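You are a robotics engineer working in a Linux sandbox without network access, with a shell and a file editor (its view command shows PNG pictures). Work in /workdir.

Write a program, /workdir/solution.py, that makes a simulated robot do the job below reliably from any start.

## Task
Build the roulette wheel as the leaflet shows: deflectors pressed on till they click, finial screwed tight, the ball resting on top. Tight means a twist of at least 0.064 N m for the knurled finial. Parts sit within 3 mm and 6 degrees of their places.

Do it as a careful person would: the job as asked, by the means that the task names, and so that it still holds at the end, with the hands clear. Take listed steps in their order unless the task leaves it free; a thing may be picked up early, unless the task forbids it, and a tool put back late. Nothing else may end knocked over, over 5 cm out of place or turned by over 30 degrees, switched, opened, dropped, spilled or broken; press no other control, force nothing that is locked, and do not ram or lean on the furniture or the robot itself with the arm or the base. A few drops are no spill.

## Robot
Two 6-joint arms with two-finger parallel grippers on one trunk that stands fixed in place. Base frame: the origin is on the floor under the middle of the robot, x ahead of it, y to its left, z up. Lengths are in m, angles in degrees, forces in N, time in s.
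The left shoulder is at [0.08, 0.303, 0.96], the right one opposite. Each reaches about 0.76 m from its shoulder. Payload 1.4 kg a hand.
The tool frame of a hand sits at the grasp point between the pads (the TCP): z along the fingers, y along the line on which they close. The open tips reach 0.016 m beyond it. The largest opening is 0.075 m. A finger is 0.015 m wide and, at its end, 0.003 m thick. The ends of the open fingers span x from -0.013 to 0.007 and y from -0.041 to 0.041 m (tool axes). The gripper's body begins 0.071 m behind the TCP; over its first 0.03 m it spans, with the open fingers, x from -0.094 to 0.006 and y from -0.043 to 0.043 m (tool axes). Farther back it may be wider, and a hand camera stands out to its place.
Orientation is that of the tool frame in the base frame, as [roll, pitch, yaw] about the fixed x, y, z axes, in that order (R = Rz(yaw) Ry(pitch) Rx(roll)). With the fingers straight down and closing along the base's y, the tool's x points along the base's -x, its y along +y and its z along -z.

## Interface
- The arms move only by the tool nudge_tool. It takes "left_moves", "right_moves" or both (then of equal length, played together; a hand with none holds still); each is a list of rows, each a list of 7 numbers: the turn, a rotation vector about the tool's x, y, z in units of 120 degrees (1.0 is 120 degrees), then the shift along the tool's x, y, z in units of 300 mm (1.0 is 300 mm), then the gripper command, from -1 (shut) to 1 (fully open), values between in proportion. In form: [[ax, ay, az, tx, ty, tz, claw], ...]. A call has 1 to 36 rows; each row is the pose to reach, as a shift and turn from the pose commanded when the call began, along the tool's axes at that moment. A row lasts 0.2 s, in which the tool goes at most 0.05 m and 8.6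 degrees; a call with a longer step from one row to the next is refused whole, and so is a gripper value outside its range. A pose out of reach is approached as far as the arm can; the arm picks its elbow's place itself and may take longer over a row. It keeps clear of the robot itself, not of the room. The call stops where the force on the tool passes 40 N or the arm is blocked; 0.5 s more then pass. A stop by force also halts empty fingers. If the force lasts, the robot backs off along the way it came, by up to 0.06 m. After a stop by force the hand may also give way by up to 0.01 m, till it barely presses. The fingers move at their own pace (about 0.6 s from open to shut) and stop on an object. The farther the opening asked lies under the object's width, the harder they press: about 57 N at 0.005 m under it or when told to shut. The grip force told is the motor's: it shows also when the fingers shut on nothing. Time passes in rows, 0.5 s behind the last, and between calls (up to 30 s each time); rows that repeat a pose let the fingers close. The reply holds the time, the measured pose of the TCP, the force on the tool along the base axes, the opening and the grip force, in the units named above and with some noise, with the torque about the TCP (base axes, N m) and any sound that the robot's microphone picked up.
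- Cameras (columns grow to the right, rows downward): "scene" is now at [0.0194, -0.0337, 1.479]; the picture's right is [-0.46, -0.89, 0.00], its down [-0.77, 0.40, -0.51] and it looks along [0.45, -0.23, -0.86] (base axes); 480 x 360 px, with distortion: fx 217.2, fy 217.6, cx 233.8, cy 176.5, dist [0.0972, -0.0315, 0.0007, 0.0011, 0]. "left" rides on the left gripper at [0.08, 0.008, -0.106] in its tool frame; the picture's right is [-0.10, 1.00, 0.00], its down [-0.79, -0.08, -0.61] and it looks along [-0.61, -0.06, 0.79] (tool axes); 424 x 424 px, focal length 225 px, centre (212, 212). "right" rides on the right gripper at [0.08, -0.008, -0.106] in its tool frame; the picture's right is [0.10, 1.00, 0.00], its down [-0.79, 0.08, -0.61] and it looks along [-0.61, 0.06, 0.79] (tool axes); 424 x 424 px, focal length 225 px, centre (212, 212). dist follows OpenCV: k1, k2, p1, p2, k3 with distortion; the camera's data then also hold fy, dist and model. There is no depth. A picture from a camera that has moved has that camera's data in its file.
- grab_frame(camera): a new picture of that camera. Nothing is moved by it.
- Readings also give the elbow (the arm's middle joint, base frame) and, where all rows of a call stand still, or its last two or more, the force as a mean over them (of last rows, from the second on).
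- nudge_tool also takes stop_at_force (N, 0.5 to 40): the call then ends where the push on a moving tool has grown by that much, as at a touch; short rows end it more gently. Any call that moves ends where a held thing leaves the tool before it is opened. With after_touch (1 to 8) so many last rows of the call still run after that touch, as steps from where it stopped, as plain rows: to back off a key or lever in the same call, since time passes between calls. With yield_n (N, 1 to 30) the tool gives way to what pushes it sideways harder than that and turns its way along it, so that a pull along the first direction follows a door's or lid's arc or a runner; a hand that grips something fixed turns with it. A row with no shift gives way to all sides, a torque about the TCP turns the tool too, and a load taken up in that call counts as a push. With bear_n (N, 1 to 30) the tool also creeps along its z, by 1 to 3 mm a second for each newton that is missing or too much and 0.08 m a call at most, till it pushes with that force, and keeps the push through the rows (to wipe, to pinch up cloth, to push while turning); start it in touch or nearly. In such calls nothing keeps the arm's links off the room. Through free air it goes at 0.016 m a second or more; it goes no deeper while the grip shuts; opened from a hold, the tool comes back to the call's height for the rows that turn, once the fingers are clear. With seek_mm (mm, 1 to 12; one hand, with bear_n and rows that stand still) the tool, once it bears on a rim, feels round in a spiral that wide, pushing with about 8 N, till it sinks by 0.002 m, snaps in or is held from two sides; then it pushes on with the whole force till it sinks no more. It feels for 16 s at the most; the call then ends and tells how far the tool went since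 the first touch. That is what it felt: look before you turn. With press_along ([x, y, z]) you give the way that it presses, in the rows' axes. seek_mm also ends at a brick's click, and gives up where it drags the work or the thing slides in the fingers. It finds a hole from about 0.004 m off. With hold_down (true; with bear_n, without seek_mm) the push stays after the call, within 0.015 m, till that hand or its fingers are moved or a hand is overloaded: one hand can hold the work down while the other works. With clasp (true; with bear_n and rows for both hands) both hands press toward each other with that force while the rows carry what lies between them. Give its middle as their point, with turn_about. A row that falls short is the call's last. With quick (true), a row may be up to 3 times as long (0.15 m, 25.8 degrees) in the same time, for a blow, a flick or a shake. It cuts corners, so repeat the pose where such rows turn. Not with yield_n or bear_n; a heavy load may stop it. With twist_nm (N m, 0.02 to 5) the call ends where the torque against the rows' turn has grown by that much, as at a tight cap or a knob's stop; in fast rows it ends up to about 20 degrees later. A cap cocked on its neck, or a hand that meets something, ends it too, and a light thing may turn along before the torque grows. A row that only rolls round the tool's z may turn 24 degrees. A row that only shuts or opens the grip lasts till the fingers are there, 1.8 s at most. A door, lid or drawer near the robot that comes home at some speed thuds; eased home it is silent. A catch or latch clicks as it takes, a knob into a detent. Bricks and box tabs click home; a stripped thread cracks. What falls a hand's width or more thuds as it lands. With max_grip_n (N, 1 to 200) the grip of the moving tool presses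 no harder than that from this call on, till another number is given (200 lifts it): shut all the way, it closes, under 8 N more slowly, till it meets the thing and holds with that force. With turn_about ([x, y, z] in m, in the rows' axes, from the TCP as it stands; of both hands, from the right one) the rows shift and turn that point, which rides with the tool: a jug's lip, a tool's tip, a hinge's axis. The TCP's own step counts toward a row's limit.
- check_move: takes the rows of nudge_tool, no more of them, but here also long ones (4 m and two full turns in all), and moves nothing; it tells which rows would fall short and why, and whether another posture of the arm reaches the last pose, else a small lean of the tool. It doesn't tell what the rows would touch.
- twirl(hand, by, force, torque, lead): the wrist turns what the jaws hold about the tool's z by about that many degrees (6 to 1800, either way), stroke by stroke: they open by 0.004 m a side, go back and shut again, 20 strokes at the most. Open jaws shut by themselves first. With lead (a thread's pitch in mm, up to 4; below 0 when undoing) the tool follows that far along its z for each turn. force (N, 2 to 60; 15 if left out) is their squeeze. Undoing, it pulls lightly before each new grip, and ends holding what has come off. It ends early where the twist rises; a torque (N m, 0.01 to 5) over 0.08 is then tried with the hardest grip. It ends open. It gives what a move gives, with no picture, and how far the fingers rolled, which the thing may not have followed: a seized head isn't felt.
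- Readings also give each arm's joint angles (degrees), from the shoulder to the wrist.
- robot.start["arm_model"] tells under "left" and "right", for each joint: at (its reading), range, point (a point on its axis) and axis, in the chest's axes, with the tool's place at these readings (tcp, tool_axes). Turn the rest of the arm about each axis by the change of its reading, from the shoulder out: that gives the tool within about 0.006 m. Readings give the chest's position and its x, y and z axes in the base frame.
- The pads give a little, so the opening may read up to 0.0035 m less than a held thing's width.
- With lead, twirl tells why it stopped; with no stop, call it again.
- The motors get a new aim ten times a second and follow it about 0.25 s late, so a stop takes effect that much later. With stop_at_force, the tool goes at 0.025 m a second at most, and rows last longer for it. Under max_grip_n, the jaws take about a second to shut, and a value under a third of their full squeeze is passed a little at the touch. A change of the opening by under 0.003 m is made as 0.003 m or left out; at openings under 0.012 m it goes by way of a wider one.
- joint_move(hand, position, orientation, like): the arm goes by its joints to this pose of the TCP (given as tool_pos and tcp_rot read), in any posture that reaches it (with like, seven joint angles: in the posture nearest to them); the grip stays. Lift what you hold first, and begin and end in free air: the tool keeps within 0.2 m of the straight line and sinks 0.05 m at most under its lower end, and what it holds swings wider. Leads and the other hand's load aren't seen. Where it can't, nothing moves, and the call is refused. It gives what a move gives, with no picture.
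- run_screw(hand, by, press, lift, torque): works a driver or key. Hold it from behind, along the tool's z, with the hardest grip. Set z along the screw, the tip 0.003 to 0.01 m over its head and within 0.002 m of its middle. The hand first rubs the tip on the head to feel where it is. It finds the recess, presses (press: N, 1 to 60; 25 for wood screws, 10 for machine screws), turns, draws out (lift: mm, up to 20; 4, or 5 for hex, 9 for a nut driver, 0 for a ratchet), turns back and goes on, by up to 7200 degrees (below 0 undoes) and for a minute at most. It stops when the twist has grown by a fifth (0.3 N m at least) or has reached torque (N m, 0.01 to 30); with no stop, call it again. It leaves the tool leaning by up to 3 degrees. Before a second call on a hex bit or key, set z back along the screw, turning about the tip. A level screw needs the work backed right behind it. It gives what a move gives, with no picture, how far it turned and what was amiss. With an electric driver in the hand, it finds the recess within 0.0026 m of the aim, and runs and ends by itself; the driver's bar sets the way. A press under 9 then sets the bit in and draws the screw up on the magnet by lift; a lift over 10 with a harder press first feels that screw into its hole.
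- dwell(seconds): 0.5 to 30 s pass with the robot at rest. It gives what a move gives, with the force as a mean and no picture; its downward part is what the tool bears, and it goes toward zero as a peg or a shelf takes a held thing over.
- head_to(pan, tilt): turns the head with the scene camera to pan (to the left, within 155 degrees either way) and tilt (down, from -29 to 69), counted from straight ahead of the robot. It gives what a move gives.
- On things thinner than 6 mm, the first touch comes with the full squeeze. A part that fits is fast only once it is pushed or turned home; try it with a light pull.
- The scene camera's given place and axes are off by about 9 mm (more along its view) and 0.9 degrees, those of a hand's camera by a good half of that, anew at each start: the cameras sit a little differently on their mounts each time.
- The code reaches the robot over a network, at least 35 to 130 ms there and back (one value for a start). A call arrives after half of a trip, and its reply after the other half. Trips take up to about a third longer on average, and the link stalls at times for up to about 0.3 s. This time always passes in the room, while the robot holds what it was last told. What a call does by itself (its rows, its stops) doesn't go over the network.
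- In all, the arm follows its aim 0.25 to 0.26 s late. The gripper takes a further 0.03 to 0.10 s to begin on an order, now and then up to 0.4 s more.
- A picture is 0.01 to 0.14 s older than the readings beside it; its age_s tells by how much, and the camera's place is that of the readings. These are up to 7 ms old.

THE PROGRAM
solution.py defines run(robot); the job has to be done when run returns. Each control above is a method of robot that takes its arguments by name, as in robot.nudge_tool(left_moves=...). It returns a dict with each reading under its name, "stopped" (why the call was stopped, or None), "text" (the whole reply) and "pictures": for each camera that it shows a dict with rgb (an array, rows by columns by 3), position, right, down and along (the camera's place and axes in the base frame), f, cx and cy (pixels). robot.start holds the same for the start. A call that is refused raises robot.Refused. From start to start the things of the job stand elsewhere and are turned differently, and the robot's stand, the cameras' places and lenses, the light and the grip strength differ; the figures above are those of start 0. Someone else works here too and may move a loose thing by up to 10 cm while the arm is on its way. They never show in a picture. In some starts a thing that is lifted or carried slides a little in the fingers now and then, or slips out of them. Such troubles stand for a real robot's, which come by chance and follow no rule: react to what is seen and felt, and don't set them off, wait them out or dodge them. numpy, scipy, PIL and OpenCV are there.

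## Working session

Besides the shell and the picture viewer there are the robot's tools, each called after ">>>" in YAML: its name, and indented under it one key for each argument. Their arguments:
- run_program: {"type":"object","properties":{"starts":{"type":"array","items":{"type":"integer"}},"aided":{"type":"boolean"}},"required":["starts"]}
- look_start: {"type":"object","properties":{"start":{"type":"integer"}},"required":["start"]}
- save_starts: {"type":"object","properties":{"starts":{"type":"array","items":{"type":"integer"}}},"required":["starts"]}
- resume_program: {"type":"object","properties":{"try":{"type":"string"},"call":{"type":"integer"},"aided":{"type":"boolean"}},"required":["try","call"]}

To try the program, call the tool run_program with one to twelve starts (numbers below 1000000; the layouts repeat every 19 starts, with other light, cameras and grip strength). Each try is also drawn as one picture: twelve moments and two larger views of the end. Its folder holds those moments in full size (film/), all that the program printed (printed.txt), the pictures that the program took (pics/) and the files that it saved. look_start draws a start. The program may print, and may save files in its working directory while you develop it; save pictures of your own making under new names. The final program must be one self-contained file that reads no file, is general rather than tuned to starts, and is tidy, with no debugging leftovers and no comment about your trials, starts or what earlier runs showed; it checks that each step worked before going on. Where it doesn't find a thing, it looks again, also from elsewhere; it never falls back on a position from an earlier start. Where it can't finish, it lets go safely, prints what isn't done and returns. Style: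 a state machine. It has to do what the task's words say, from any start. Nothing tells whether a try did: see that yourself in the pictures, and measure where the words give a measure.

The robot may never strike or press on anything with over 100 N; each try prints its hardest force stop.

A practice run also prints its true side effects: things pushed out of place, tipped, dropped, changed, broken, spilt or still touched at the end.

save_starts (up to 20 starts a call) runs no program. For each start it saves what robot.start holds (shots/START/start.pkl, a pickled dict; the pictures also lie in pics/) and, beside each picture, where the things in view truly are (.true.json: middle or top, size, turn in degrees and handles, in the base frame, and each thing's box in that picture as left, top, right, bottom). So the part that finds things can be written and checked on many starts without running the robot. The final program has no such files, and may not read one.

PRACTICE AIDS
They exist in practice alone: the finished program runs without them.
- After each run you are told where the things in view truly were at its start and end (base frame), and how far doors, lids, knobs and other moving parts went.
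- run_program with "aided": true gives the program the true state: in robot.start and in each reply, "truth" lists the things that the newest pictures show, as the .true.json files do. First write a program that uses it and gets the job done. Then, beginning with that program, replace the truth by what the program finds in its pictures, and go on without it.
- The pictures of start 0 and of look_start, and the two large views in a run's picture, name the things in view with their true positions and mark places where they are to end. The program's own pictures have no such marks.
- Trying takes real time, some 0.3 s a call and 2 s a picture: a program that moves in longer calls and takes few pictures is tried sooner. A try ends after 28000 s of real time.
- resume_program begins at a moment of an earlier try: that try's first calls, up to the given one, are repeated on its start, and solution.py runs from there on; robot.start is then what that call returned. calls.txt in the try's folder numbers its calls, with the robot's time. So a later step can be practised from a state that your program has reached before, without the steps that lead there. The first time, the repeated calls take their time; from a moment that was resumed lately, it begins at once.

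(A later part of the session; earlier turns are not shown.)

```bash
cd /workdir; cat src/z_machine.py src/h_handling.py
```

```text
# ---------------------------------------------------------------------------- the state machine

State = Enum('State', 'START FIND_BOWL SURVEY CHOOSE SEARCH INSPECT PICK TOW SET_DOWN FIT VERIFY RECOVER FINISH END')


class Builder(Fitter):
    """Each state is the method of its name, and gives the next state."""
    ORDER = 'spacer', 'bearing', 'wheel', 'cone', 'turret', 'cross', 'collar', 'finial', 'ball'
    MOST_TROUBLES, MOST_CARRIES = 8, 12

    def __init__(self, robot):
        super().__init__(robot)
        pegs = [('deflector', PEG_RADIUS * level(angle)) for angle in QUARTERS]
        self.todo = [(KINDS[name], pose(place + KINDS[name].seat * UP))
                     for name, place in pegs + [(name, 0) for name in self.ORDER]]
        self.fitted = []
        self.carry = None
        self.troubles = self.carries = self.searches = 0

    def run(self):
        state = State.START
        while state is not State.END:
            trace('STATE', state.name, len(self.todo), self.arms[0].reply['clock'])
            try:
                state = getattr(self, 'on_' + state.name.lower())()
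            except (Trouble, self.robot.Refused) as trouble:
                print(f'{state.name}: {trouble}')
                self.troubles += 1
                state = State.END if state is State.FINISH else State.RECOVER
        print('Not done: ' + ', '.join(kind.name for kind, _ in self.todo) if self.todo else 'The wheel is built.')

    def on_start(self):
        self.park()
        return State.FIND_BOWL

    def on_find_bowl(self):
        self.find_bowl()
        return State.CHOOSE

    def on_survey(self):
        """Looks over the table; at once again and more closely, unless what is missing may lie under something."""
        first = self.border is None
        self.look_for_parts(pos(self.bowl.pose), 0.56, 0.46 if first else 0.33)
        missing = sum(part.place is None for part in self.parts)
        return State.SURVEY if first and missing > sum(part.askew for part in self.loose()) else State.CHOOSE

    def seats(self, kind):
        return [seat for other, seat in self.todo if other is kind]

    def options(self, kind):
        """Carries in their order of rank: to lay flat what leans, for the next step, to clear its way."""
        for arm in self.arms:
            if arm.held:
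                if arm.held.kind is kind and self.bowl_found and self.troubles < 2:
                    yield self.plan([arm.held], self.seats(kind))
                yield self.plan([arm.held], [])
                raise Trouble(f'no place for the {arm.held.name}')
        for part in self.loose():
            if part in self.suspects:
                yield Carry(np.inf, part)
        for part in self.loose():
            if part.askew:
                yield self.plan([part], self.seats(part.kind))
        wanted = [part for part in self.parts if part.kind is kind and part in self.things(*self.fitted)]
        if wanted and kind.name == 'wheel' and self.troubles < 3:
            yield self.plan_tow(wanted[0])
        if wanted:
            yield self.plan(wanted, self.seats(kind))
        for part in wanted:
            if not part.inspected:
                yield Carry(np.inf, part)
        for other in self.in_the_way(wanted):
            yield self.plan([other], [])

    def on_choose(self):
        if not self.todo or self.carries > self.MOST_CARRIES:
            return State.FINISH
        holding = any(arm.held for arm in self.arms)
        if not self.bowl_found and not (holding and self.troubles > 1):
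            return State.FIND_BOWL
        if self.border is None:
            return State.SURVEY
        if self.carry and self.carry.part.carrier is self.bowl and not self.carry.part.inspected:
            return State.VERIFY
        if self.leads and not holding:
            return State.SEARCH
        self.carry = carry = next((carry for carry in self.options(self.todo[0][0]) if carry.part), None)
        if carry is None:
            return State.SEARCH
        trace('carry', carry.part.name, carry.cost, carry.arm and carry.arm.side, carry.arm and (carry.part.kind.pitch[carry.grasp[1]] / DEG), 'seat' if carry.seat is not None else 'table', None if carry.goal is None else pos(carry.goal))
        if carry.part.carrier in self.arms:
            return State.SET_DOWN if carry.seat is None else State.FIT
        return State.PICK if carry.part.inspected else State.INSPECT

    def on_search(self):
        """Looks for missing parts where they may have got to, or else everywhere."""
        if self.leads:
            place = self.leads.pop()
            if any(part.place is None for part in self.parts):
                self.look_for_parts(place, 0.15, 0.36)
            return State.CHOOSE
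        self.searches += 1
        if self.searches > 1:
            self.mistaken.clear()
        return State.SURVEY if self.searches < 4 else State.FINISH

    def on_inspect(self):
        part = self.carry.part
        self.suspects = [other for other in self.suspects if other is not part]
        part.inspected = len(part.tried) < 4 and self.inspect(part)
        if not part.inspected:
            print(f'The {part.name} is not where it seemed to be.')
            self.mistaken.setdefault(part.kind, []).append(pos(part.pose))
            self.lose(part)
        return State.CHOOSE

    def on_pick(self):
        self.carries += 1
        self.pick(self.carry)
        return State.TOW if self.carry.towed else State.SET_DOWN if self.carry.seat is None else State.FIT

    def on_tow(self):
        self.tow(self.carry.arm, self.carry.towed)
        return State.SET_DOWN

    def on_set_down(self):
        self.set_down(self.carry)
        return State.CHOOSE

    def on_fit(self):
        way = {'deflector': self.press_on, 'finial': self.screw_on, 'ball': self.lay_on}
        way.get(self.carry.part.name, self.slide_on)(self.carry)
        return State.VERIFY

    def on_verify(self):
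        if not self.is_home(self.carry):
            raise Trouble(f'the {self.carry.part.name} is not at its seat')
        self.fitted.append(self.carry.part)
        self.todo = [step for step in self.todo if step[1] is not self.carry.seat]
        self.troubles = self.carries = self.searches = 0
        return State.CHOOSE

    def on_recover(self):
        if self.troubles > self.MOST_TROUBLES:
            return State.FINISH
        if self.working:
            self.check_grip(self.working)
            self.working.rise(max(TABLE + SPINDLE_TOP + 0.05 - self.working.pose[2, 3], 0))
        return State.CHOOSE

    def on_finish(self):
        for arm in self.arms:
            carry = arm.held and self.plan([arm.held], [])
            if carry and carry.part:
                self.set_down(carry)
        self.use(None)
        return State.END


def run(robot):
    Builder(robot).run()


# ------------------------------------------------------------------------------------- handling

@dataclass
class Carry:
    """Which arm takes which part by which grasp, and the pose in which the part is to end."""
    cost: float
    part: Part = None
    arm: Arm = None
    grasp: tuple = None
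    goal: np.ndarray = None
    seat: np.ndarray = None    # With a seat, the goal is in the bowl's frame; without, on the table.
    towed: Part = None         # What the part is to draw nearer on its way.
    fast: bool = False         # A deflector has clicked, or a finial has taken the twist.


class Handler(Bench):
    """Plans how to carry parts, picks them up and sets them down.

    Costs of grasps are tables like a kind's grasps: a row for each turn in which the part is
    shaped alike.  A part that is taken by one grasp can be left by any other in the same column.
    """
    GAP, RAIL, FAR, RELAY_COST = 6 * MM, 0.045, 0.72, 0.7

    def outside(self, points):
        """How far points lie outside the part of the table that the things stood on."""
        return (points[..., :2] @ self.border[:, :2].T + self.border[:, 2]).max(-1)

    def room(self, hands, opening, things):
        """The hand's clearance at these poses; away from the things, the table may have a rail."""
        points = apply(hands, hand_points(opening))
        body = points[:, 2 * len(FINGER.points):]
        height = body[..., 2] - TABLE
        low = height < self.RAIL
        height[low] = np.minimum(height[low], 0.03 - self.outside(body[low]))
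        return np.min([clearance(points, things, 0.012), height.min(-1) - 5 * MM,
                       10 * (points[..., 2].min(-1) - TABLE)], 0)

    def grasp_costs(self, arm, part, T, lift=0.05, gap=GAP, columns=True, without=()):
        """What each grasp costs for the part at a pose and up to `lift` above; infinite if it fails."""
        hands, opening = T @ part.kind.grasps, part.kind.width + 2 * gap
        pitch, slope = np.arctan2(-hands[..., 2, 0], -hands[..., 2, 2]), abs(hands[..., 2, 1])
        usable = columns & (abs(pitch - 12 * DEG) < 52 * DEG) & (slope < 0.5)
        usable[usable] = arm.chain.slack(arm.chain.inverse(hands[usable])) > -13 * DEG
        costs = np.full(usable.shape, np.inf)
        if usable.any():
            hands, pitch, slope = hands[usable], pitch[usable], slope[usable]
            q = arm.joints_for(np.array([hands, raised(hands, lift)]))
            slack = arm.chain.slack(q).min(0)
            room = np.where(slack > 3 * DEG, 1.0, 0.0)
            for height in (0, 0.02):
                free = room > 0
                room[free] = np.minimum(room[free], self.room(raised(hands[free], height), opening,
                                                              self.things(part, *without)))
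            posture = 0.1 * abs(q[0, :, 5]) + np.maximum(25 * DEG - slack, 0) + 0.3 * arm.chain.strain(q).max(0)
            tips = apply(hands, np.array([[0, opening / 2, TIP], [0, -opening / 2, TIP]]))
            risk = 100 * np.maximum(6 * MM - room, 0) + 30 * np.maximum(self.outside(tips).max(-1), 0)
            costs[usable] = np.where(room > 0, abs(pitch) + np.maximum(-pitch, 0) + slope + posture + risk, np.inf)
        return costs + abs(part.kind.yaw) * (part.name == 'deflector') + 20 * part.kind.pinch

    def lying_on(self, part):
        """The loose parts that cover some of this one."""
        points = apply(part.pose, part.shape.points)
        return [other for other in self.loose(part)
                if other.askew and other.centre[2] > part.centre[2] and other.hides(points, part.centre + UP).any()]

    def take_costs(self, arm, part, without=()):
        costs = np.full(part.kind.grasps.shape[:2], np.inf)
        if part.carrier is arm:
            costs[part.grasp] = 0
        elif part.carrier not in self.arms and set(self.lying_on(part)) <= set(without):
            costs = self.grasp_costs(arm, part, part.pose, without=without)
            hands = part.pose @ part.kind.grasps
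            for line in part.tried:
                costs += 2 * (hands[..., :3, 1] @ line) ** 6
            if not part.carrier:
                usable = np.isfinite(costs)
                costs[usable] += self.bowl.hides(pos(hands[usable] @ arm.mount), part.centre - 3 * MM * UP)
        return costs

    def seat_costs(self, arm, part, seat):
        kind = part.kind
        costs = 2 * self.grasp_costs(arm, part, self.bowl.pose @ raised(seat, kind.drop),
                                     SPINDLE_TOP + 0.025 - kind.seat - kind.drop, 4 * MM)
        costs += 6 * np.maximum(kind.pitch - 30 * DEG, 0)
        if part.name == 'deflector':
            behind_spindle = abs(wrap(heading(pos(seat @ kind.grasps @ arm.mount)) - heading(pos(seat)))) > 155 * DEG
            costs += 2 * (behind_spindle & (kind.pitch > 20 * DEG))
        if part.name == 'finial':
            stroke = np.isfinite(costs).sum(0)
            costs += np.where(stroke > 6, 25 / np.maximum(stroke, 1), np.inf)
        return costs

    def turn_costs(self, part, seat):
        """What it costs to take a part in one of its turns and to leave it in another.

        The wheel may go on wrongly turned; it is then turned right on the spindle, stroke by stroke.
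        """
        turn = part.kind.angles - part.kind.angles[:, None]
        miss = abs(wrap(turn, part.kind.period))
        costs = np.where(miss > DEG, 1 + 0.1 * miss, 0)
        if part.carrier is not self.bowl:
            return costs
        now = heading((inv(seat) @ part.place)[:, 0])
        in_one_stroke = abs(wrap(turn - now)) < (100 * DEG if part.name == 'wheel' else DEG)
        return np.where(in_one_stroke & (miss < max(abs(now) - 20 * DEG, DEG)), costs + miss, np.inf)

    def plan_fitting(self, part, seat, takes, gives):
        """The best way to carry a part straight to its seat."""
        carries = []
        for arm in self.arms:
            totals = takes[arm][:, None] + gives[arm] + self.turn_costs(part, seat)[..., None]
            i, j, column = np.unravel_index(totals.argmin(), totals.shape)
            carries.append(Carry(totals.min(), part, arm, (i, column), seat @ part.kind.turns[j - i], seat))
        return min(carries, key=lambda carry: carry.cost)

    def free_spots(self, part, away):
        """Poses on the table with room round them, so far away from the part; last, where a held one came from."""
        if part.name == 'ball' and part.carrier and self.stand.place is not None:
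            return raised(self.stand.pose, part.kind.floors[0])[None]
        centre = pos(self.bowl.pose)
        spots = self.random.permutation(grid(centre[0] + steps(0.6, 0.015), centre[1] + steps(0.6, 0.015), [TABLE]))
        spots = spots[(self.outside(spots) < 0.01 - part.kind.radius) & (norm(spots - part.centre) > away)]
        missed = [place for other in self.parts if other.place is None for place in self.mistaken.get(other.kind, [])]
        for bad in self.bad_spots + missed:
            spots = spots[norm(spots - bad) > 0.05 + part.kind.radius]
        taken = KDTree(np.vstack([apply(thing.pose, thing.shape.points)[:, :2] for thing in self.things(part)]))
        spots = spots[(taken.query(spots[:, :2])[0] > part.kind.radius + 0.018)
                      & (clearance(spots[:, None] + 0.02 * UP, [self.leaflet], 0.08) > 0.07)]
        spots = upright(spots[:250], self.random.uniform(0, 2 * math.pi, len(spots[:250])))
        return np.vstack([spots, [part.came_from]]) if part.carrier and part.came_from is not None else spots

    def plan_relay(self, part, takes, gives=None, rest=np.eye(4)):
        """The best way to set a part down elsewhere, flat or as `rest` tells, and to go on from there."""
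        def onward(T):
            if gives is None:
                return norm(pos(T) - pos(part.pose))
            costs = [(self.grasp_costs(arm, part, T, columns=worthwhile(gives[arm])).min(0) + gives[arm].min(0)).min()
                     for arm in self.arms]
            return min(*costs, 20 + 10 * norm(pos(T) - pos(self.bowl.pose)))

        def worthwhile(costs):
            return costs.min(0) < costs.min() + (5 if tilt_of(part.pose) > 60 * DEG else 0.8)

        best, tried = Carry(np.inf), 0
        away = max(0.04 + part.kind.radius * (gives is None), (2 * part.kind.radius + 0.01) * part.askew)
        for T in self.free_spots(part, away) @ rest:
            for arm in self.arms:
                puts = self.grasp_costs(arm, part, T, columns=worthwhile(takes[arm]))
                totals = takes[arm].min(0) + puts.min(0) + self.RELAY_COST + 0.5 * (arm not in self.calibrated)
                column = totals.argmin()
                if totals[column] < best.cost:
                    i, j = takes[arm][:, column].argmin(), puts[:, column].argmin()
                    carry = Carry(totals[column] + onward(T), part, arm, (i, column), T @ part.kind.turns[j - i])
                    best, tried = min(best, carry, key=lambda carry: carry.cost), tried + 1
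            if tried > (25 if best.cost < 20 else 60):
                break
        return best

    def plan(self, parts, seats):
        """The best next carry that brings one of the parts to one of the seats, or nearer to it."""
        takes = {part: {arm: self.take_costs(arm, part) for arm in self.arms} for part in parts}
        gives = [{arm: self.seat_costs(arm, parts[0], seat) for arm in self.arms} for seat in seats]
        direct = [self.plan_fitting(part, seat, takes[part], give) for part in parts for seat, give in zip(seats, gives)
                  if not part.askew or part.carrier is self.bowl]
        best = min([Carry(np.inf)] + direct, key=lambda carry: carry.cost)

        def least(costs):
            return min(table.min() for table in costs.values())

        part, give = min(parts, key=lambda part: least(takes[part])), min(gives, key=least, default=None)
        if not np.isfinite(least(takes[part])) or part.carrier is self.bowl or (part.name == 'ball' and best.part):
            return best
        if give is None or best.cost > least(takes[part]) + least(give) + 2 * self.RELAY_COST:
            best = min(best, self.plan_relay(part, takes[part], give), key=lambda carry: carry.cost)
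        return best if best.part else self.plan_turn(part, takes[part])

    def plan_turn(self, part, takes):
        """Lays a part that is on its side so that it can be stood up from there."""
        kind = part.kind
        if not kind.sideways.any() or (tilt_of(part.pose) < 60 * DEG and not part.carrier):
            return Carry(np.inf)
        standing_up = np.where(kind.sideways | (kind.pitch > 55 * DEG), np.inf, np.zeros(kind.grasps.shape[:2]))
        lying = pose([-kind.height / 2, 0, kind.radius], rot([0, math.pi / 2, 0]))
        return self.plan_relay(part, takes, dict.fromkeys(self.arms, standing_up), lying)

    def plan_tow(self, wheel):
        """A carry that has the cone draw a far wheel nearer and go back, or else takes it to the arm for that."""
        arm = min(self.arms, key=lambda arm: arm.distance(wheel.centre))
        cone = next((part for part in self.loose() if part.name == 'cone' and not part.askew), None)
        if cone is None or arm.distance(wheel.centre) < self.FAR:
            return Carry(np.inf)
        takes = {other: self.take_costs(other, cone) for other in self.arms}
        steep = np.where(abs(cone.kind.pitch) < 32 * DEG, 0 * cone.kind.angles[:, None], np.inf)
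        costs = takes[arm] + steep
        if np.isfinite(costs).any():
            return Carry(costs.min(), cone, arm, np.unravel_index(costs.argmin(), costs.shape), cone.pose, towed=wheel)
        return self.plan_relay(cone, takes, {other: steep + 20 * (other is not arm) for other in self.arms})

    def hooks(self, arm, wheel):
        """Ways to hook the rim of the held cone behind the wheel's hub: the cost, the hand's pose and the pull.

        With one finger above the other, the pull cannot tip the cone between them.
        """
        cone, hub, others = arm.held, pos(wheel.pose), self.things(wheel)
        tilts = pose(R=rot(np.outer(np.arange(60, 96, 7) * DEG, [0, -1, 0]))) @ pose([cone.kind.radius, 0, 0])
        for way, length in grid(heading(hub - arm.chain.base) + steps(40, 10) * DEG, [0.025, 0.04, 0.055, 0.07]):
            shifts = pose(np.outer(np.linspace(0, -length, 5), level(way)))
            if clearance(apply(shifts[2:] @ wheel.pose, wheel.shape.points), others).min() < 8 * MM:
                continue
            cones = upright(hub + 0.024 * (UP + level(way)), way) @ tilts[:, None] @ cone.kind.turns
            hands = cones.reshape(-1, 4, 4) @ inv(cone.place)
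            hands = hands[arm.reaches(np.array([hands, raised(hands, 0.04), shifts[-1] @ hands])).min(0) > 8 * DEG]
            onward = min(self.grasp_costs(arm, wheel, shifts[-1] @ wheel.pose).min(), 20 - length)
            costs = onward + 0.3 * arm.chain.strain(arm.joints_for(hands)) - 5 * abs(hands[:, 2, 1])
            for cost, hand in zip(costs, hands):
                if self.room(shifts @ hand, arm.opening, self.things()).min() > 0.01:
                    yield cost, hand, pos(shifts[-1]) - 8 * MM * level(way)

    def in_the_way(self, parts):
        """A loose part without which one of these could be gripped."""
        for part in parts:
            loose = sorted(self.loose(part), key=lambda other: norm(other.centre - part.centre) - other.kind.radius)
            for without in [[other] for other in loose[:4]] + [loose[:2], loose[:4]]:
                if any(np.isfinite(self.take_costs(arm, part, without)).any() for arm in self.arms):
                    yield without[0]

    # ---- doing

    def inspect(self, part):
        """Looks closely at a part and at what stands round it; tells whether it is there."""
        arm = self.arm_for(part.centre)
        for turn in (0, 50, -50):
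            view = self.close_view(arm, part, turn * DEG)
            if view.share_in_sight(self.bowl) > 0.4:
                self.check_bowl(view)
            if self.see(view, part) and (part.name != 'wheel' or green_pocket(view, part.pose) is not None):
                self.suspects += [other for other in self.loose(part) if view.share_in_sight(other) > 0.8
                                  and not self.see(view, other) and not other.inspected
                                  and norm(other.centre - part.centre) < 0.08 + other.kind.radius]
                return True
        return False

    def steer(self, view, part):
        """Learns where a part is from the hand: from the part, or from the bowl if that hides it."""
        edges = [len(view.outline(part.shape, part.pose, screens)) for screens in ([self.bowl], [])]
        return self.see(view, part, 0.1) or edges[0] < 0.8 * edges[1] and self.see_bowl(view)

    def pick(self, carry):
        """Grips the part and lifts it, unless it is on its spindle already."""
        arm, part, kind = carry.arm, carry.part, carry.part.kind
        grasp, above = kind.grasps[carry.grasp], kind.height - kind.lows[0] + 8 * MM
        part.inspected = False
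        part.tried.append((part.pose @ grasp)[:3, 1])
        self.calibrate(arm)
        self.travel(arm, raised(part.pose @ grasp, above + 0.03))
        arm.set_opening(kind.width + 2 * self.GAP + 3 * MM)
        for height in (above, 4 * MM, 0):
            if not self.steer(arm.view(), part) and height > 4 * MM:
                self.suspects.append(part)
                raise Trouble(f'the {part.name} does not show under the hand')
            arm.settle(raised(part.pose @ grasp, height), within=0.8 * MM + height / 5)
            trace('settled', gap(arm.pose, raised(part.pose @ grasp, height)) / spread(MM, DEG))
        self.steer(arm.view(), part)
        arm.set_opening(0, max_grip_n=kind.grip)
        step = gap(inv(arm.pose) @ part.pose, inv(grasp))
        trace('gripped', arm.opening / MM, arm.reply[arm.side + '_gripper_force'], step / spread(MM, DEG))
        if abs(arm.opening + MM - kind.width) > 4 * MM:
            arm.set_opening(max(arm.opening, kind.width) + 2 * self.GAP)
            self.suspects.append(part)
            raise Trouble(f'the fingers did not close on the {part.name}')
        if part.askew:
            self.leads.append(pos(part.pose))
        if part.name == 'ball' and part.pose[2, 3] > TABLE + kind.floors.mean():
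            self.calibration.put(self.stand, upright([*pos(part.pose)[:2], TABLE]), standing(2 * MM, DEG))
        threaded = part.carrier is self.bowl
        part.came_from = None if threaded or part.askew else part.pose
        part.carrier, part.grasp, arm.held = arm, carry.grasp, part
        part.place = part.gripped = moved(inv(grasp), step * [1, 0, 1, 0, 1, 0])
        if not threaded:
            arm.rise(0.04)
            self.check_grip(arm)

    def check_grip(self, arm):
        if arm.held and arm.opening < arm.held.kind.width - 6 * MM:
            part, arm.held = arm.held, None
            self.lose(part)
            raise Trouble(f'the {part.name} slipped out of the fingers')

    def lose(self, part):
        self.leads.append(pos(part.pose) * [1, 1, 0] + TABLE * UP)
        part.carrier = part.place = None

    def release(self, arm, gap):
        part, arm.held = arm.held, None
        arm.set_opening(arm.opening + 2 * gap)
        part.hand_over(self.bowl)

    def tow(self, arm, wheel):
        """Draws the wheel nearer with the cone in the hand."""
        self.see_held(arm.view())
        _, hook, pull = min(self.hooks(arm, wheel), key=lambda way: way[0], default=(0, None, None))
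        if hook is None:
            raise Trouble('no room to draw the wheel nearer')
        hook = pose(-pos(wheel.pose)) @ hook
        trace('hook', _, arm.joints_for(pose(pos(wheel.pose)) @ hook) / DEG, pull / MM)
        self.travel(arm, pose(pos(wheel.pose) + 0.04 * UP) @ hook)
        for height in (0.02, 0):
            self.check_grip(arm)
            self.see(arm.view(), wheel, 0.1)
            arm.settle(pose(pos(wheel.pose) + height * UP) @ hook, 2 * MM)
        arm.line(pose(pull) @ arm.pose, touching=True)
        self.put(wheel, pose(pull - 8 * MM * unit(pull)) @ wheel.pose, 0.01)
        arm.rise(0.04)

    def set_down(self, carry):
        arm, part = carry.arm, carry.part
        self.see_held(arm.view())
        T = carry.goal @ inv(part.place)
        self.travel(arm, raised(T, 0.04))
        self.check_grip(arm)
        self.bad_spots.append(pos(carry.goal))
        arm.settle(raised(T, 0.012), within=2 * MM)
        for depth in (3 * MM, 8 * MM, 13 * MM):
            arm.line(raised(T, -depth), touching=True)
            trace('down', gap(arm.pose, T) / spread(MM, DEG), arm.force)
            if arm.pose[2, 3] > T[2, 3] - depth + 3 * MM:
                break
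        put_back = part.came_from is not None and norm(pos(carry.goal) - pos(part.came_from)) < 0.01
        if arm.pose[2, 3] > T[2, 3] + (0.02 if put_back else 7 * MM):
            raise Trouble(f'the {part.name} did not get down to the table')
        self.bad_spots.pop()
        arm.rise(0, touching=True)
        self.release(arm, self.GAP)
        self.put(part, pose([*pos(part.pose)[:2], carry.goal[2, 3]], axes(carry.goal)), 3 * MM)
        arm.rise(part.kind.height + 0.02)
```

```bash
cd /workdir; cat src/e_arm.py src/c_models.py
```

```text
# --------------------------------------------------------------------------- calibration and arms

class Trouble(Exception):
    """A step did not work out as planned."""


class Calibration:
    """A Kalman filter over the errors of both arms' readings and the places of the things seen.

    An arm's errors: six joint offsets, shift and tilt of its base, the give of three joints under
    weight, a step in the tool's frame, and what is left over in each joint at the present posture.
    """
    LEFT_OVER = np.full(6, 0.12 * DEG)
    SIGMAS = np.hstack([np.array([0.8, 0.6, 0.6, 2.5, 1.5, 4]) * DEG, [5 * MM] * 3, [0.3 * DEG, 0.5 * DEG],
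                        [0.001, 0.002, 0.003], spread(0.8 * MM, 0.25 * DEG), LEFT_OVER])
    SIZE = len(SIGMAS)

    def __init__(self):
        self.errors = np.zeros((2, self.SIZE))
        self.errors[:, 10:14] = -0.7 * DEG, 0.0008, 0, 0.0055
        self.things, self.postures = [], np.zeros((2, 6))
        self.covariance = variances(self.SIGMAS, self.SIGMAS)

    def span(self, item):
        if isinstance(item, Thing):
            return 2 * self.SIZE + 6 * self.things.index(item) + np.arange(6)
        return item.index * self.SIZE + np.arange(self.SIZE)

    def put(self, thing, T, covariance):
        """Starts afresh with a thing at about this pose."""
        if thing not in self.things:
            self.things.append(thing)
            self.covariance = np.pad(self.covariance, (0, 6))
        span = self.span(thing)
        thing.carrier, thing.place = None, T
        self.covariance[span], self.covariance[:, span] = 0, 0
        self.covariance[np.ix_(span, span)] = covariance

    def loosen(self, thing):
        """Allows that a thing was nudged, or does not rest quite flat."""
        span = self.span(thing)
        self.covariance[span, span] += np.array([4 * MM, 4 * MM, 0.8 * MM, 0.7 * DEG, 0.7 * DEG, 2 * DEG]) ** 2

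    def hand(self, arm, q, errors=None):
        """The true pose of the tool at these angles of the joints."""
        e = self.errors[arm.index] if errors is None else errors
        bent = q + e[..., :6] + e[..., 20:]
        bent[..., 1:4] += e[..., 11:14] * arm.chain.weight_torques(q)[..., 1:4]
        base = pose(arm.chain.base + e[..., 6:9], rot(e[..., 9:11] @ np.eye(2, 3))) @ pose(-arm.chain.base)
        return base @ arm.chain.forward(bent) @ pose(e[..., 14:17], rot(e[..., 17:20]))

    def visit(self, arm, q):
        """Turns to another posture: what was left over at the last one fades as the joints move on."""
        keep, rest = math.exp(-norm(q - self.postures[arm.index]) / (40 * DEG)), self.span(arm)[-6:]
        self.postures[arm.index] = q
        self.errors[arm.index, -6:] *= keep
        self.covariance[rest] *= keep
        self.covariance[:, rest] *= keep
        self.covariance[rest, rest] += (1 - keep ** 2) * self.LEFT_OVER ** 2

    def slopes(self, view, thing):
        """How a thing seems to step in a view with each of the unknowns."""
        hands = self.hand(view.arm, view.links, self.errors[view.arm.index] + 1e-5 * np.eye(self.SIZE))
        slopes = np.zeros((6, len(self.covariance)))
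        slopes[:, self.span(view.arm)] = gap(view.hand @ inv(hands) @ thing.pose, thing.pose).T / 1e-5
        slopes[:, self.span(thing)] = np.eye(6)
        return slopes

    def doubt(self, view, thing):
        """How far from its pose a thing may seem to be in a view."""
        view.recall()
        slopes = self.slopes(view, thing)
        return slopes @ self.covariance @ slopes.T + misreading(view.eye, thing)

    def surprise(self, view, thing, found):
        step = gap(found.pose, thing.pose)
        return step @ np.linalg.solve(self.doubt(view, thing), step)

    def learn(self, view, thing, found):
        """Takes in a fit that began from the thing's pose and its doubt."""
        doubt = self.doubt(view, thing)
        gain = self.covariance @ self.slopes(view, thing).T @ np.linalg.inv(doubt)
        change = gain @ gap(found.pose, thing.pose)
        self.covariance -= gain @ (doubt - found.covariance) @ gain.T
        self.errors += change[:2 * self.SIZE].reshape(2, -1)
        for other, step in zip(self.things, change[2 * self.SIZE:].reshape(-1, 6)):
            if other.place is not None and not other.carrier:
                other.place = moved(other.place, step)
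        view.recall()

    def save(self):
        return self.errors.copy(), self.covariance.copy(), self.postures.copy(), [t.place for t in self.things]

    def restore(self, saved):
        self.errors, self.covariance, self.postures, places = saved
        for thing, place in zip(self.things, places):
            thing.place = place


class HandView(View):
    """A picture of a hand's camera, which keeps the posture that it was taken in."""

    def __init__(self, arm, picture):
        super().__init__(picture['rgb'], None, picture['f'], (picture['cx'] - 0.5, picture['cy'] - 0.5))
        self.arm, self.links, self.opening = arm, arm.links, arm.opening
        self.recall()

    def recall(self):
        """Brings the camera's pose up to date with the calibration."""
        self.arm.calibration.visit(self.arm, self.links)
        self.hand = self.arm.calibration.hand(self.arm, self.links)
        self.camera = self.hand @ self.arm.mount

    def without_hand(self):
        self.recall()
        for corners in sides(FINGER.corners, self.opening) + [PALM.corners]:
            self.cover(apply(self.hand, corners))
        self.cover_shape(PLATE, np.eye(4))
        return self

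    def share_in_sight(self, thing):
        """How much of a thing's outline lies in the open part of the picture, if it is near enough."""
        self.recall()
        edges = self.outline(thing.shape, thing.pose, every=5, whole=True)
        points = apply(thing.pose, edges[:, :3])
        return np.mean(self.shows(self.project(points)) & (norm(points - self.eye) < 0.5)) if len(points) else 0.0

    def spot(self, kind, place):
        """The best fit of a kind of part near a place, with its pose in the hand's frame."""
        found = spot_part(self, kind, place)
        found.pose = inv(self.hand) @ found.pose
        return found


class Arm:
    """One arm: its readings, its command, its camera, and its moves in true poses."""
    ROW_SHIFT, ROW_TURN, MOST_ROWS = 0.04, 7.5 * DEG, 36
    PLAY = np.array([0.14, 0, 0, 0, 0.09, 0.04]) * DEG
    STIFFNESS = np.array([80, 80, 80, 10, 10, 10])
    DEAD = PLAY + np.array([0.14, 0.32, 0.18, 0.14, 0.16, 0.18]) * DEG

    def __init__(self, robot, side, calibration):
        self.robot, self.side, self.calibration = robot, side, calibration
        self.index, self.sign = (0, 1) if side == 'left' else (1, -1)
        self.chain = Chain(np.add(robot.start['chest position'], [0.06, 0.3 * self.sign, 0]))
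        self.q, self.play, self.sounds = None, np.zeros(6), ''
        self.take(robot.start)
        self.command, self.sag, self.taken_up = self.read, np.zeros(6), np.zeros(6)
        self.claw = 1.0
        self.held = None
        self.mount = self.first_mount = inv(self.read) @ camera_of(robot.start['pictures'][side])

    def take(self, reply):
        self.reply = reply
        turn = Rotation.from_euler('xyz', reply[self.side + '_tcp_rot'], degrees=True)
        self.read = pose(reply[self.side + '_tool_pos'], turn.as_matrix())
        self.opening = reply[self.side + '_gripper_width']
        self.force = np.array(reply[self.side + '_force'])
        self.sounds += str(reply.get('heard') or '')
        before, self.q = self.q, self.chain.inverse(self.read)
        if before is not None:
            self.play = np.clip(self.play - (self.q - before), -self.PLAY, self.PLAY)
        self.calibration.visit(self, self.links)

    @property
    def links(self):
        """The joints' angles, which trail the motors' by their play."""
        return self.q + self.play

    @property
    def pose(self):
        return self.calibration.hand(self, self.links)

    def distance(self, places):
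        return norm((places - self.chain.base)[..., :2])

    def joints_for(self, T):
        """The joints' angles at which the tool has this true pose."""
        read = T @ inv(self.pose) @ self.read
        for _ in range(3):
            q = self.chain.inverse(read)
            read = T @ inv(self.calibration.hand(self, q)) @ self.chain.forward(q)
        return self.chain.inverse(read)

    def reaches(self, T):
        """The joints' slack at true poses."""
        return self.chain.slack(self.joints_for(T))

    def send(self, commands, touching=False, **options):
        """Runs through commanded poses, a row each.  In free air, notes how the joints sag."""
        for first in range(0, len(commands), self.MOST_ROWS):
            batch = self.chain.bent(np.array(commands[first:first + self.MOST_ROWS]))
            relative = inv(self.command) @ batch
            rows = np.column_stack([rotvec(axes(relative)) / (120 * DEG), pos(relative) / 0.3,
                                    np.full(len(batch), self.claw)])
            self.take(self.robot.nudge_tool(**{self.side + '_moves': rows.tolist()}, **options))
            for turn in np.diff(self.chain.inverse(np.array([self.command, *batch])), axis=0):
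                self.taken_up = np.clip(self.taken_up + turn, -self.DEAD, self.DEAD)
            self.command = batch[-1]
            if self.reply['stopped']:
                self.command = self.read
                return False
            if 'out of reach' in self.reply['text']:
                self.command = self.chain.forward(self.links + self.taken_up + self.sag)
                return False
        if not touching:
            self.sag += 0.7 * (self.chain.inverse(self.command) - self.links - self.taken_up - self.sag)
        return True

    def eased(self, path, pace=1.0):
        """The poses of path(0..1) in rows that begin and end gently, and are short for a stretched arm."""
        poses = path(np.linspace(0, 1, 21))
        fine, strain = gap(poses[1:], poses[:-1]), self.chain.strain(self.chain.inverse(poses)).max()
        pace = min(pace, 1 / (1 + 0.6 * strain))
        rows = 20 * max(norm(fine[:, :3]).max() / self.ROW_SHIFT, norm(fine[:, 3:]).max() / self.ROW_TURN) / pace
        speeds = np.ones(max(1, math.ceil(rows)))
        if len(speeds) > 1:
            speeds = np.hstack([0.4, speeds, 0.5, 0.15])
        return path(np.cumsum(speeds) / speeds.sum())

    def swing(self, goal, pace=1.0):
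        """Goes to a posture, straight in the joints' space."""
        for _ in range(5):
            q = self.chain.inverse(self.command)
            if self.send(self.eased(lambda u: self.chain.forward(q + np.outer(u, goal + self.sag - q)), pace)):
                return
            if not self.reply['stopped'] and abs(self.q - goal).max() < 10 * DEG:
                return
            if not self.chain.strain(self.q):
                break
            pace = min(pace, 0.4)
        raise Trouble(f'the {self.side} arm was stopped: {self.reply["stopped"] or "out of reach"}')

    def glide(self, command, pace=1.0, **options):
        """Moves the commanded pose in a straight line."""
        step = gap(command, self.command)
        return self.send(self.eased(lambda u: moved(self.command, np.outer(u, step)), pace), **options)

    def command_for(self, T, push=(0, 0, 0)):
        """The command that takes the tool to a true pose, there to push with the fingertips by a force."""
        goal = self.joints_for(T)
        take_up = np.clip(self.taken_up + 3 * (goal - self.links), -self.DEAD, self.DEAD)
        give = np.hstack([push, np.cross(TIP * T[:3, 2], push)]) @ self.chain.jacobian(goal) / self.STIFFNESS
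        return self.chain.forward(goal + self.sag + take_up + give)

    def line(self, T, push=(0, 0, 0), **options):
        return self.glide(self.command_for(T, push), 0.3, **options)

    def miss(self, T):
        """How far the fingertips are from a pose; height counts less, a degree as a millimetre."""
        tips = pose([0, 0, TIP])
        step = gap(T @ tips, self.pose @ tips)
        return max(norm(step[:2]), abs(step[2]) / 1.5, norm(step[3:] * [1, 1, 0.5]) * 0.7 * MM / DEG)

    def settle(self, T, within=0.7 * MM):
        """Moves and corrects till the soft joints have truly brought the tool to a pose."""
        sag, stalls = self.sag.copy(), 0
        for _ in range(7):
            if self.miss(T) < within:
                return
            before = self.pose
            self.line(T)
            stalls = stalls + 1 if self.miss(T) > max(3 * MM, 2.5 * self.miss(before)) else 0
            if stalls > 1:
                self.sag = sag
                trace('blocked', self.miss(T) / MM, self.force)
                raise Trouble(f'something is in the way of the {self.side} hand')

    def rise(self, height, **options):
        self.line(raised(self.pose, height), **options)

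    def dab(self, T):
        """Comes down through a pose by the shoulder alone, which is surer than by three sticking joints."""
        shoulder = np.eye(6)[1]
        turn = shoulder / self.distance(pos(T))
        self.settle(self.calibration.hand(self, self.joints_for(T) - 3 * MM * turn), 0.5 * MM)
        goal = self.chain.inverse(self.command) + 11 * MM * turn + shoulder * (self.DEAD - self.taken_up)
        self.glide(self.chain.forward(goal), 0.2, touching=True)

    def set_opening(self, opening, **options):
        self.claw = float(np.clip(2 * opening / FULL_OPENING - 1, -1, 1))
        self.send([self.command] * 2, touching=True, **options)

    def picture(self):
        return HandView(self, self.robot.grab_frame(camera=self.side)['pictures'][self.side])

    def view(self):
        return self.picture().without_hand()

    def clearance(self, T, things, floor=0.0):
        """How near the hand, with what it holds, comes to the things at true poses."""
        points = hand_points(self.opening)
        if self.held:
            points = np.vstack([points, apply(self.held.place, self.held.shape.points)])
        points = apply(T, points)
        return np.minimum(clearance(points, things), points[..., 2].min(-1) - TABLE - floor)


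# ----------------------------------------------------------------- the kit, the leaflet, the hand

QUARTERS = np.arange(4) * math.pi / 2
PEG_RADIUS, PEG_BASE, SHOULDER, SPINDLE_TOP = 104 * MM, 50.4 * MM, 113 * MM, 124 * MM

DISH = Lathe((0, 0), (120, 0), (136, 15), (139, 40), (139, 60), (132, 65), (124.2, 62, 1),
             (122, 53), (87.5, 43.8, -1), (87.5, 8), (0, 8), sides=False)
SPINDLE = Lathe((0, 8), (5, 8), (5, 112), (3, 114), (3, 124), (0, 124), sides=False)
PEGS = [(Lathe((0, -1), (5.55, -1), (5.55, 0, 0), (0, 0)), pose(PEG_RADIUS * level(a) + PEG_BASE * UP))
        for a in QUARTERS]
BOWL = Shape(DISH, SPINDLE, *PEGS)
BARE_BOWL, PEGS_ALONE = Shape(DISH), Shape(*PEGS)
LEAFLET = Shape(Block(box((-210, 210), (-96.5, 96.5), (0,)) + box((-210, 210), (56.5,), (265,)), 0.02))
PLATE = Shape(Block(grid([-1, 1], [-1, 1], [0.97, 1]) * PLATE_CORNER / MM, 0.02))

SPACER = Shape(Lathe((5.1, 0), (11.1, 0, 0), (11.2, 11.8, 0), (5.1, 11.4, -1)))
BEARING = Shape(Lathe((5, 0), (15.2, 0), (15.2, 10, 0), (11.9, 10, 0), (7.4, 10, 0), (4.9, 9.4, 0)))
WHEEL = Shape(Lathe((5, 0), (85, 0, 0), (85, 10, 0), (48.5, 10, 0), (12.2, 10), (12.2, 34, 0), (5, 34, 0)))
CONE = Shape(Lathe((12.3, 0), (49, 0), (49, 2, 0), (18.3, 16, 0), (17.3, 28, 0), (12.3, 28, 0)))
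TURRET = Shape(Lathe((5.2, 0), (18, 0, 0), (18, 2, 0), (10.7, 7.4, 0), (10.7, 21), (14.2, 23.5), (14.2, 25, 0),
                     (5.2, 25, 0)))
CROSS = Shape(
    Lathe((5.4, 0), (11, 0, 0), (11, 11, 0), (5.4, 11, 0)),
    *[(Lathe((0, 10), (2.5, 10), (2.5, 37), (0, 37)), pose(5.5 * MM * UP, swing_onto(UP, level(a))))
      for a in QUARTERS + math.pi / 4],
    *[(Ball(5), pose(40 * MM * level(a) + 5.5 * MM * UP)) for a in QUARTERS + math.pi / 4])
COLLAR = Shape(Lathe((5.3, 0), (9.9, 0, 0), (10, 6.9, 0), (5.3, 6.7, 0)))
FINIAL = Shape(Lathe((3, 0, 0), (8.8, 0, 0), (13.05, 2.4, 0), (13.05, 18.3, 0), (9, 24, 0), (5.6, 24, 0), (0, 18),
                     (0, 14), (3, 14)))
BALL = Shape((Ball(8.1, 1), at_mm(0, 0, 8)))
STAND = Shape(Lathe((0, 0), (16, 0), (16, 4, 0), (7.3, 4, 0), (7.3, 12, 0), (0, 9)))


def diamond(length, flank, width, height):
    return box((-length, length), (0,), (height,)) + box((-flank, flank), (-width, width), (height,))


DEFLECTOR = Shape(Block(diamond(12.7, 4.1, 6.2, 0) + diamond(12.7, 4.1, 6.2, 7) + diamond(9.3, 2.9, 4.4, 10.3)))

# The hand, in the tool's frame; a finger's y counts from its pad.
FULL_OPENING, TIP = 0.075, 0.016
FINGER = Block([(6.4, 0, 16), (6.4, 3, 16), (-7.2, 0, 16), (-7.2, 3, 16), (6, 7.5, -11), (6, 23, -48),
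                (9.4, 22, -56), (6, 0, -56), (-62, 0, -48), (-62, 20, -52)])
FINGER_LINES = np.array([[(5.8, 3.2, 13.4), (5.8, 6.8, -6.8)], [(5.8, 8.7, -13.8), (5.85, 21.25, -44.0)],
                         [(6.6, 22.45, -49.1), (9.0, 21.3, -54.2)], [(3.0, -0.4, 14.25), (-4.5, -0.2, 14.4)],
                         [(-9.6, -0.05, 11.75), (-40.3, 1.5, -23.4)]]) * MM
PALM_LINE = np.array([(4.4, -19, -75), (4.6, 34, -75)]) * MM
PALM = Block(box((-94, 6), (-46, 46), (-58, -101)), 8 * MM)
MOTOR = Block(box((-74, -14), (-30, 30), (-101, -200)), 15 * MM)
CAMERA = Block(box((103.5,), (-10, 10), (-124, -136)) + box((92,), (-24, 24), (-110, -140))
               + box((70,), (-28, 28), (-100, -140)), 8 * MM)
CAMERA_BAR = Block(box((-14, 80), (-12, 12), (-110, -122)), 10 * MM)


def sides(points, opening):
    """Points of one finger, for both fingers."""
    return [(points + [0, opening / 2, 0]) * [1, sign, 1] for sign in (1, -1)]


def hand_points(opening):
    return np.vstack(sides(FINGER.points, opening) + [b.points for b in (PALM, MOTOR, CAMERA, CAMERA_BAR)]
                     + [grid(np.arange(-80, 0, 14), np.arange(-35, 36, 14), [-68]) * MM])


@dataclass(eq=False)
class Thing:
    """A shape at a place: on the table, or relative to the arm or thing that carries it."""
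    shape: Shape
    place: np.ndarray = None
    carrier: object = None
    name: str = 'bowl'

    @property
    def pose(self):
        return self.carrier.pose @ self.place if self.carrier else self.place

    @property
    def centre(self):
        return apply(self.pose, self.shape.centre[None])[0]

    def local(self, points):
        T = self.pose
        return (points - pos(T)) @ axes(T)

    def hides(self, points, eye):
        return self.shape.hides(self.local(points), self.local(eye))

    def hand_over(self, carrier):
        T = self.pose
        self.carrier, self.place = carrier, inv(carrier.pose) @ T if carrier else T


def clearance(points, things, enough=0.03):
    """The least distance from the things for each set of points, told up to `enough`."""
    least = np.full(points.shape[:-1], float(enough))
    for thing in things:
        near = norm(points - thing.centre) < thing.shape.reach + enough
        if near.any():
            least[near] = np.minimum(least[near], thing.shape.distance(thing.local(points[near])))
    return least.min(-1)


def orange(image):
    """From 0 to 1: how much a colour is that of light wood."""
    r, g, b = np.moveaxis(image, -1, 0)
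    return np.clip(np.minimum((g - b) / 0.15, (r - g) / 0.12) / (r + 25), 0, 1) * np.clip(r / 70, 0, 1)


def brass(image):
    r, g, b = np.moveaxis(image, -1, 0)
    return np.clip(np.minimum(g - b - 0.8 * (r - g), 2 * (r - g) + g - b) / (r + 15) / 0.22 - 0.25, 0, 1)


def red(image):
    r, g, b = np.moveaxis(image, -1, 0)
    return np.clip(np.minimum((r - 2 * g + np.minimum(g, b)) / 0.25, (r - b) / 0.15 - 1.3 * (r + 25)) / (r + 25), 0, 1)


def green(image):
    r, g, b = np.moveaxis(image, -1, 0)
    return np.clip((g - np.maximum(r, b)) / (g + 25) / 0.15 - 0.3, 0, 1)


def white(image):
    return np.log(image.min(-1) + 10) / 1.2


def jagged(image):
    """Bare metal has no colour of its own, but it shows corners and glints."""
    light = cv2.GaussianBlur(np.log(image.mean(-1) + 30), (0, 0), 0.8)
    corners = np.sqrt(np.maximum(cv2.cornerMinEigenVal(light, 5), 0))
    glint = cv2.dilate(light, np.ones((9, 9))) - cv2.medianBlur(np.uint8(40 * light), 41) / 40
    return np.clip((corners - 2 * np.median(corners)) / 0.04, 0, 1) * np.clip(glint / 0.12 - 0.4, 0, 1)


@dataclass(eq=False)
class Kind:
    """A kind of part: how it looks, how it is held and where it goes.  Lengths are given in mm."""
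    name: str
    shape: Shape
    paint: object          # its colour,
    ring: tuple            # and the radius and height of a circle on it that shows this colour
    least: float           # the score from which a fit counts
    width: float           # between the fingers
    lows: tuple            # how far above its base the fingertips may be
    seat: float            # the height of its base in the bowl
    gate: float = 124      # the top of what it goes over
    copies: int = 36       # in how many turns it looks alike
    yaws: tuple = (0,)     # the ways to grip it within one such turn, in degrees
    leans: tuple = ()      # how else than flat it may lie, in degrees
    floors: tuple = (0,)   # how high above the table it may rest
    grip: float = 200      # the hardest grip on it, in N

    def __post_init__(self):
        self.ring, self.width, self.lows, self.seat, self.gate, self.floors = (
            np.multiply(length, MM) for length in (self.ring, self.width, self.lows, self.seat, self.gate, self.floors))
        self.period = 2 * math.pi / self.copies
        self.radius, self.height = norm(self.shape.points[:, :2]).max(), self.shape.points[:, 2].max()
        pitches = [*range(-35, 63, 4)] + [-90, -70, -50, 75, 90, 105, 120] * (90 in self.leans)
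        self.yaw, self.pitch, low = (grid(self.yaws, pitches, self.lows) * [DEG, DEG, 1]).T
        self.sideways = abs(self.pitch - 13 * DEG) > 50 * DEG    # only for a part that lies on its side
        R, edge = hand_axes(self.yaw, self.pitch), 3 * MM * np.clip(self.pitch / (20 * DEG), -1, 1) * ~self.sideways
        rise = np.where(self.sideways, self.height / 2, low + (6.8 * MM - abs(edge)) * abs(np.sin(self.pitch)))
        tips = np.outer(rise, UP) - edge[:, None] * R[..., 0] + 6 * MM * self.sideways[:, None] * R[..., 2]
        self.pinch = low - self.lows[0]
        self.drop = max(0.0, 0.046 - self.seat - self.lows[0])    # any deeper, the spindle would meet the palm
        self.angles = wrap(np.linspace(0, 2 * math.pi, self.copies if self.copies > 1 else 36, endpoint=False))
        self.turns = upright((0, 0, 0), self.angles)
        self.grasps = self.turns[:, None] @ pose(tips - TIP * R[..., 2], R)

    def rests(self, place, flat):
        """The poses in which it may lie at a place on the table: flat, or else leaning."""
        yaws = np.arange(0, self.period - DEG, 12 * DEG) if self.copies > 1 else [0]
        leaning = np.multiply(self.leans, DEG), np.arange(12) * 30 * DEG
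        lean, yaw, floor = grid(*(([0], yaws) if flat else leaning), self.floors).T
        R = rot(np.outer(yaw, UP)) @ rot(np.outer(lean, [0, 1, 0]))
        T = pose(place - R @ self.shape.centre, R)
        return raised(T, TABLE + floor - apply(T, self.shape.points)[..., 2].min(-1))


# The plainest come first: what is found is masked in the search for the rest.
KINDS = {kind.name: kind for kind in (
    Kind('wheel', WHEEL, red, (62, 10), 0.38, 24.4, (16, 27), 30, copies=1),
    Kind('cone', CONE, orange, (30, 10), 0.65, 35, (18,), 40, gate=64, leans=(9,)),
    Kind('turret', TURRET, brass, (9, 13), 0.4, 28, (14,), 68, leans=(9, 24, 90)),
    Kind('finial', FINIAL, brass, (7, 12), 0.4, 26.2, (5,), 113, leans=(24, 90)),
    Kind('bearing', BEARING, red, (10, 10), 0.55, 30, (2.5,), 20),
    Kind('collar', COLLAR, red, (7.5, 7), 0.65, 20, (2,), 104),
    Kind('ball', BALL, white, (3, 16), 1.15, 16, (5,), 134.8, gate=134.8, floors=(10, 0), grip=16),
    Kind('spacer', SPACER, white, (8, 12), 0.8, 22, (2.5,), 8, leans=(90,)),
    Kind('cross', CROSS, jagged, (9, 10), 0.3, 22.2, (2.5,), 93, copies=4),
    Kind('deflector', DEFLECTOR, jagged, (5, 7), 0.24, 12.4, (2,), 50.2, gate=56.2, copies=2, yaws=(0, 36, -36)))}


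class Part(Thing):
    def __init__(self, kind):
        super().__init__(kind.shape)
        self.kind, self.name = kind, kind.name
        self.grasp = self.gripped = self.came_from = None
        self.inspected, self.tried = False, []    # looked at closely where it lies; the closing lines tried there

    @property
    def askew(self):
        return tilt_of(self.pose) > 4 * DEG and self.name != 'ball'
```

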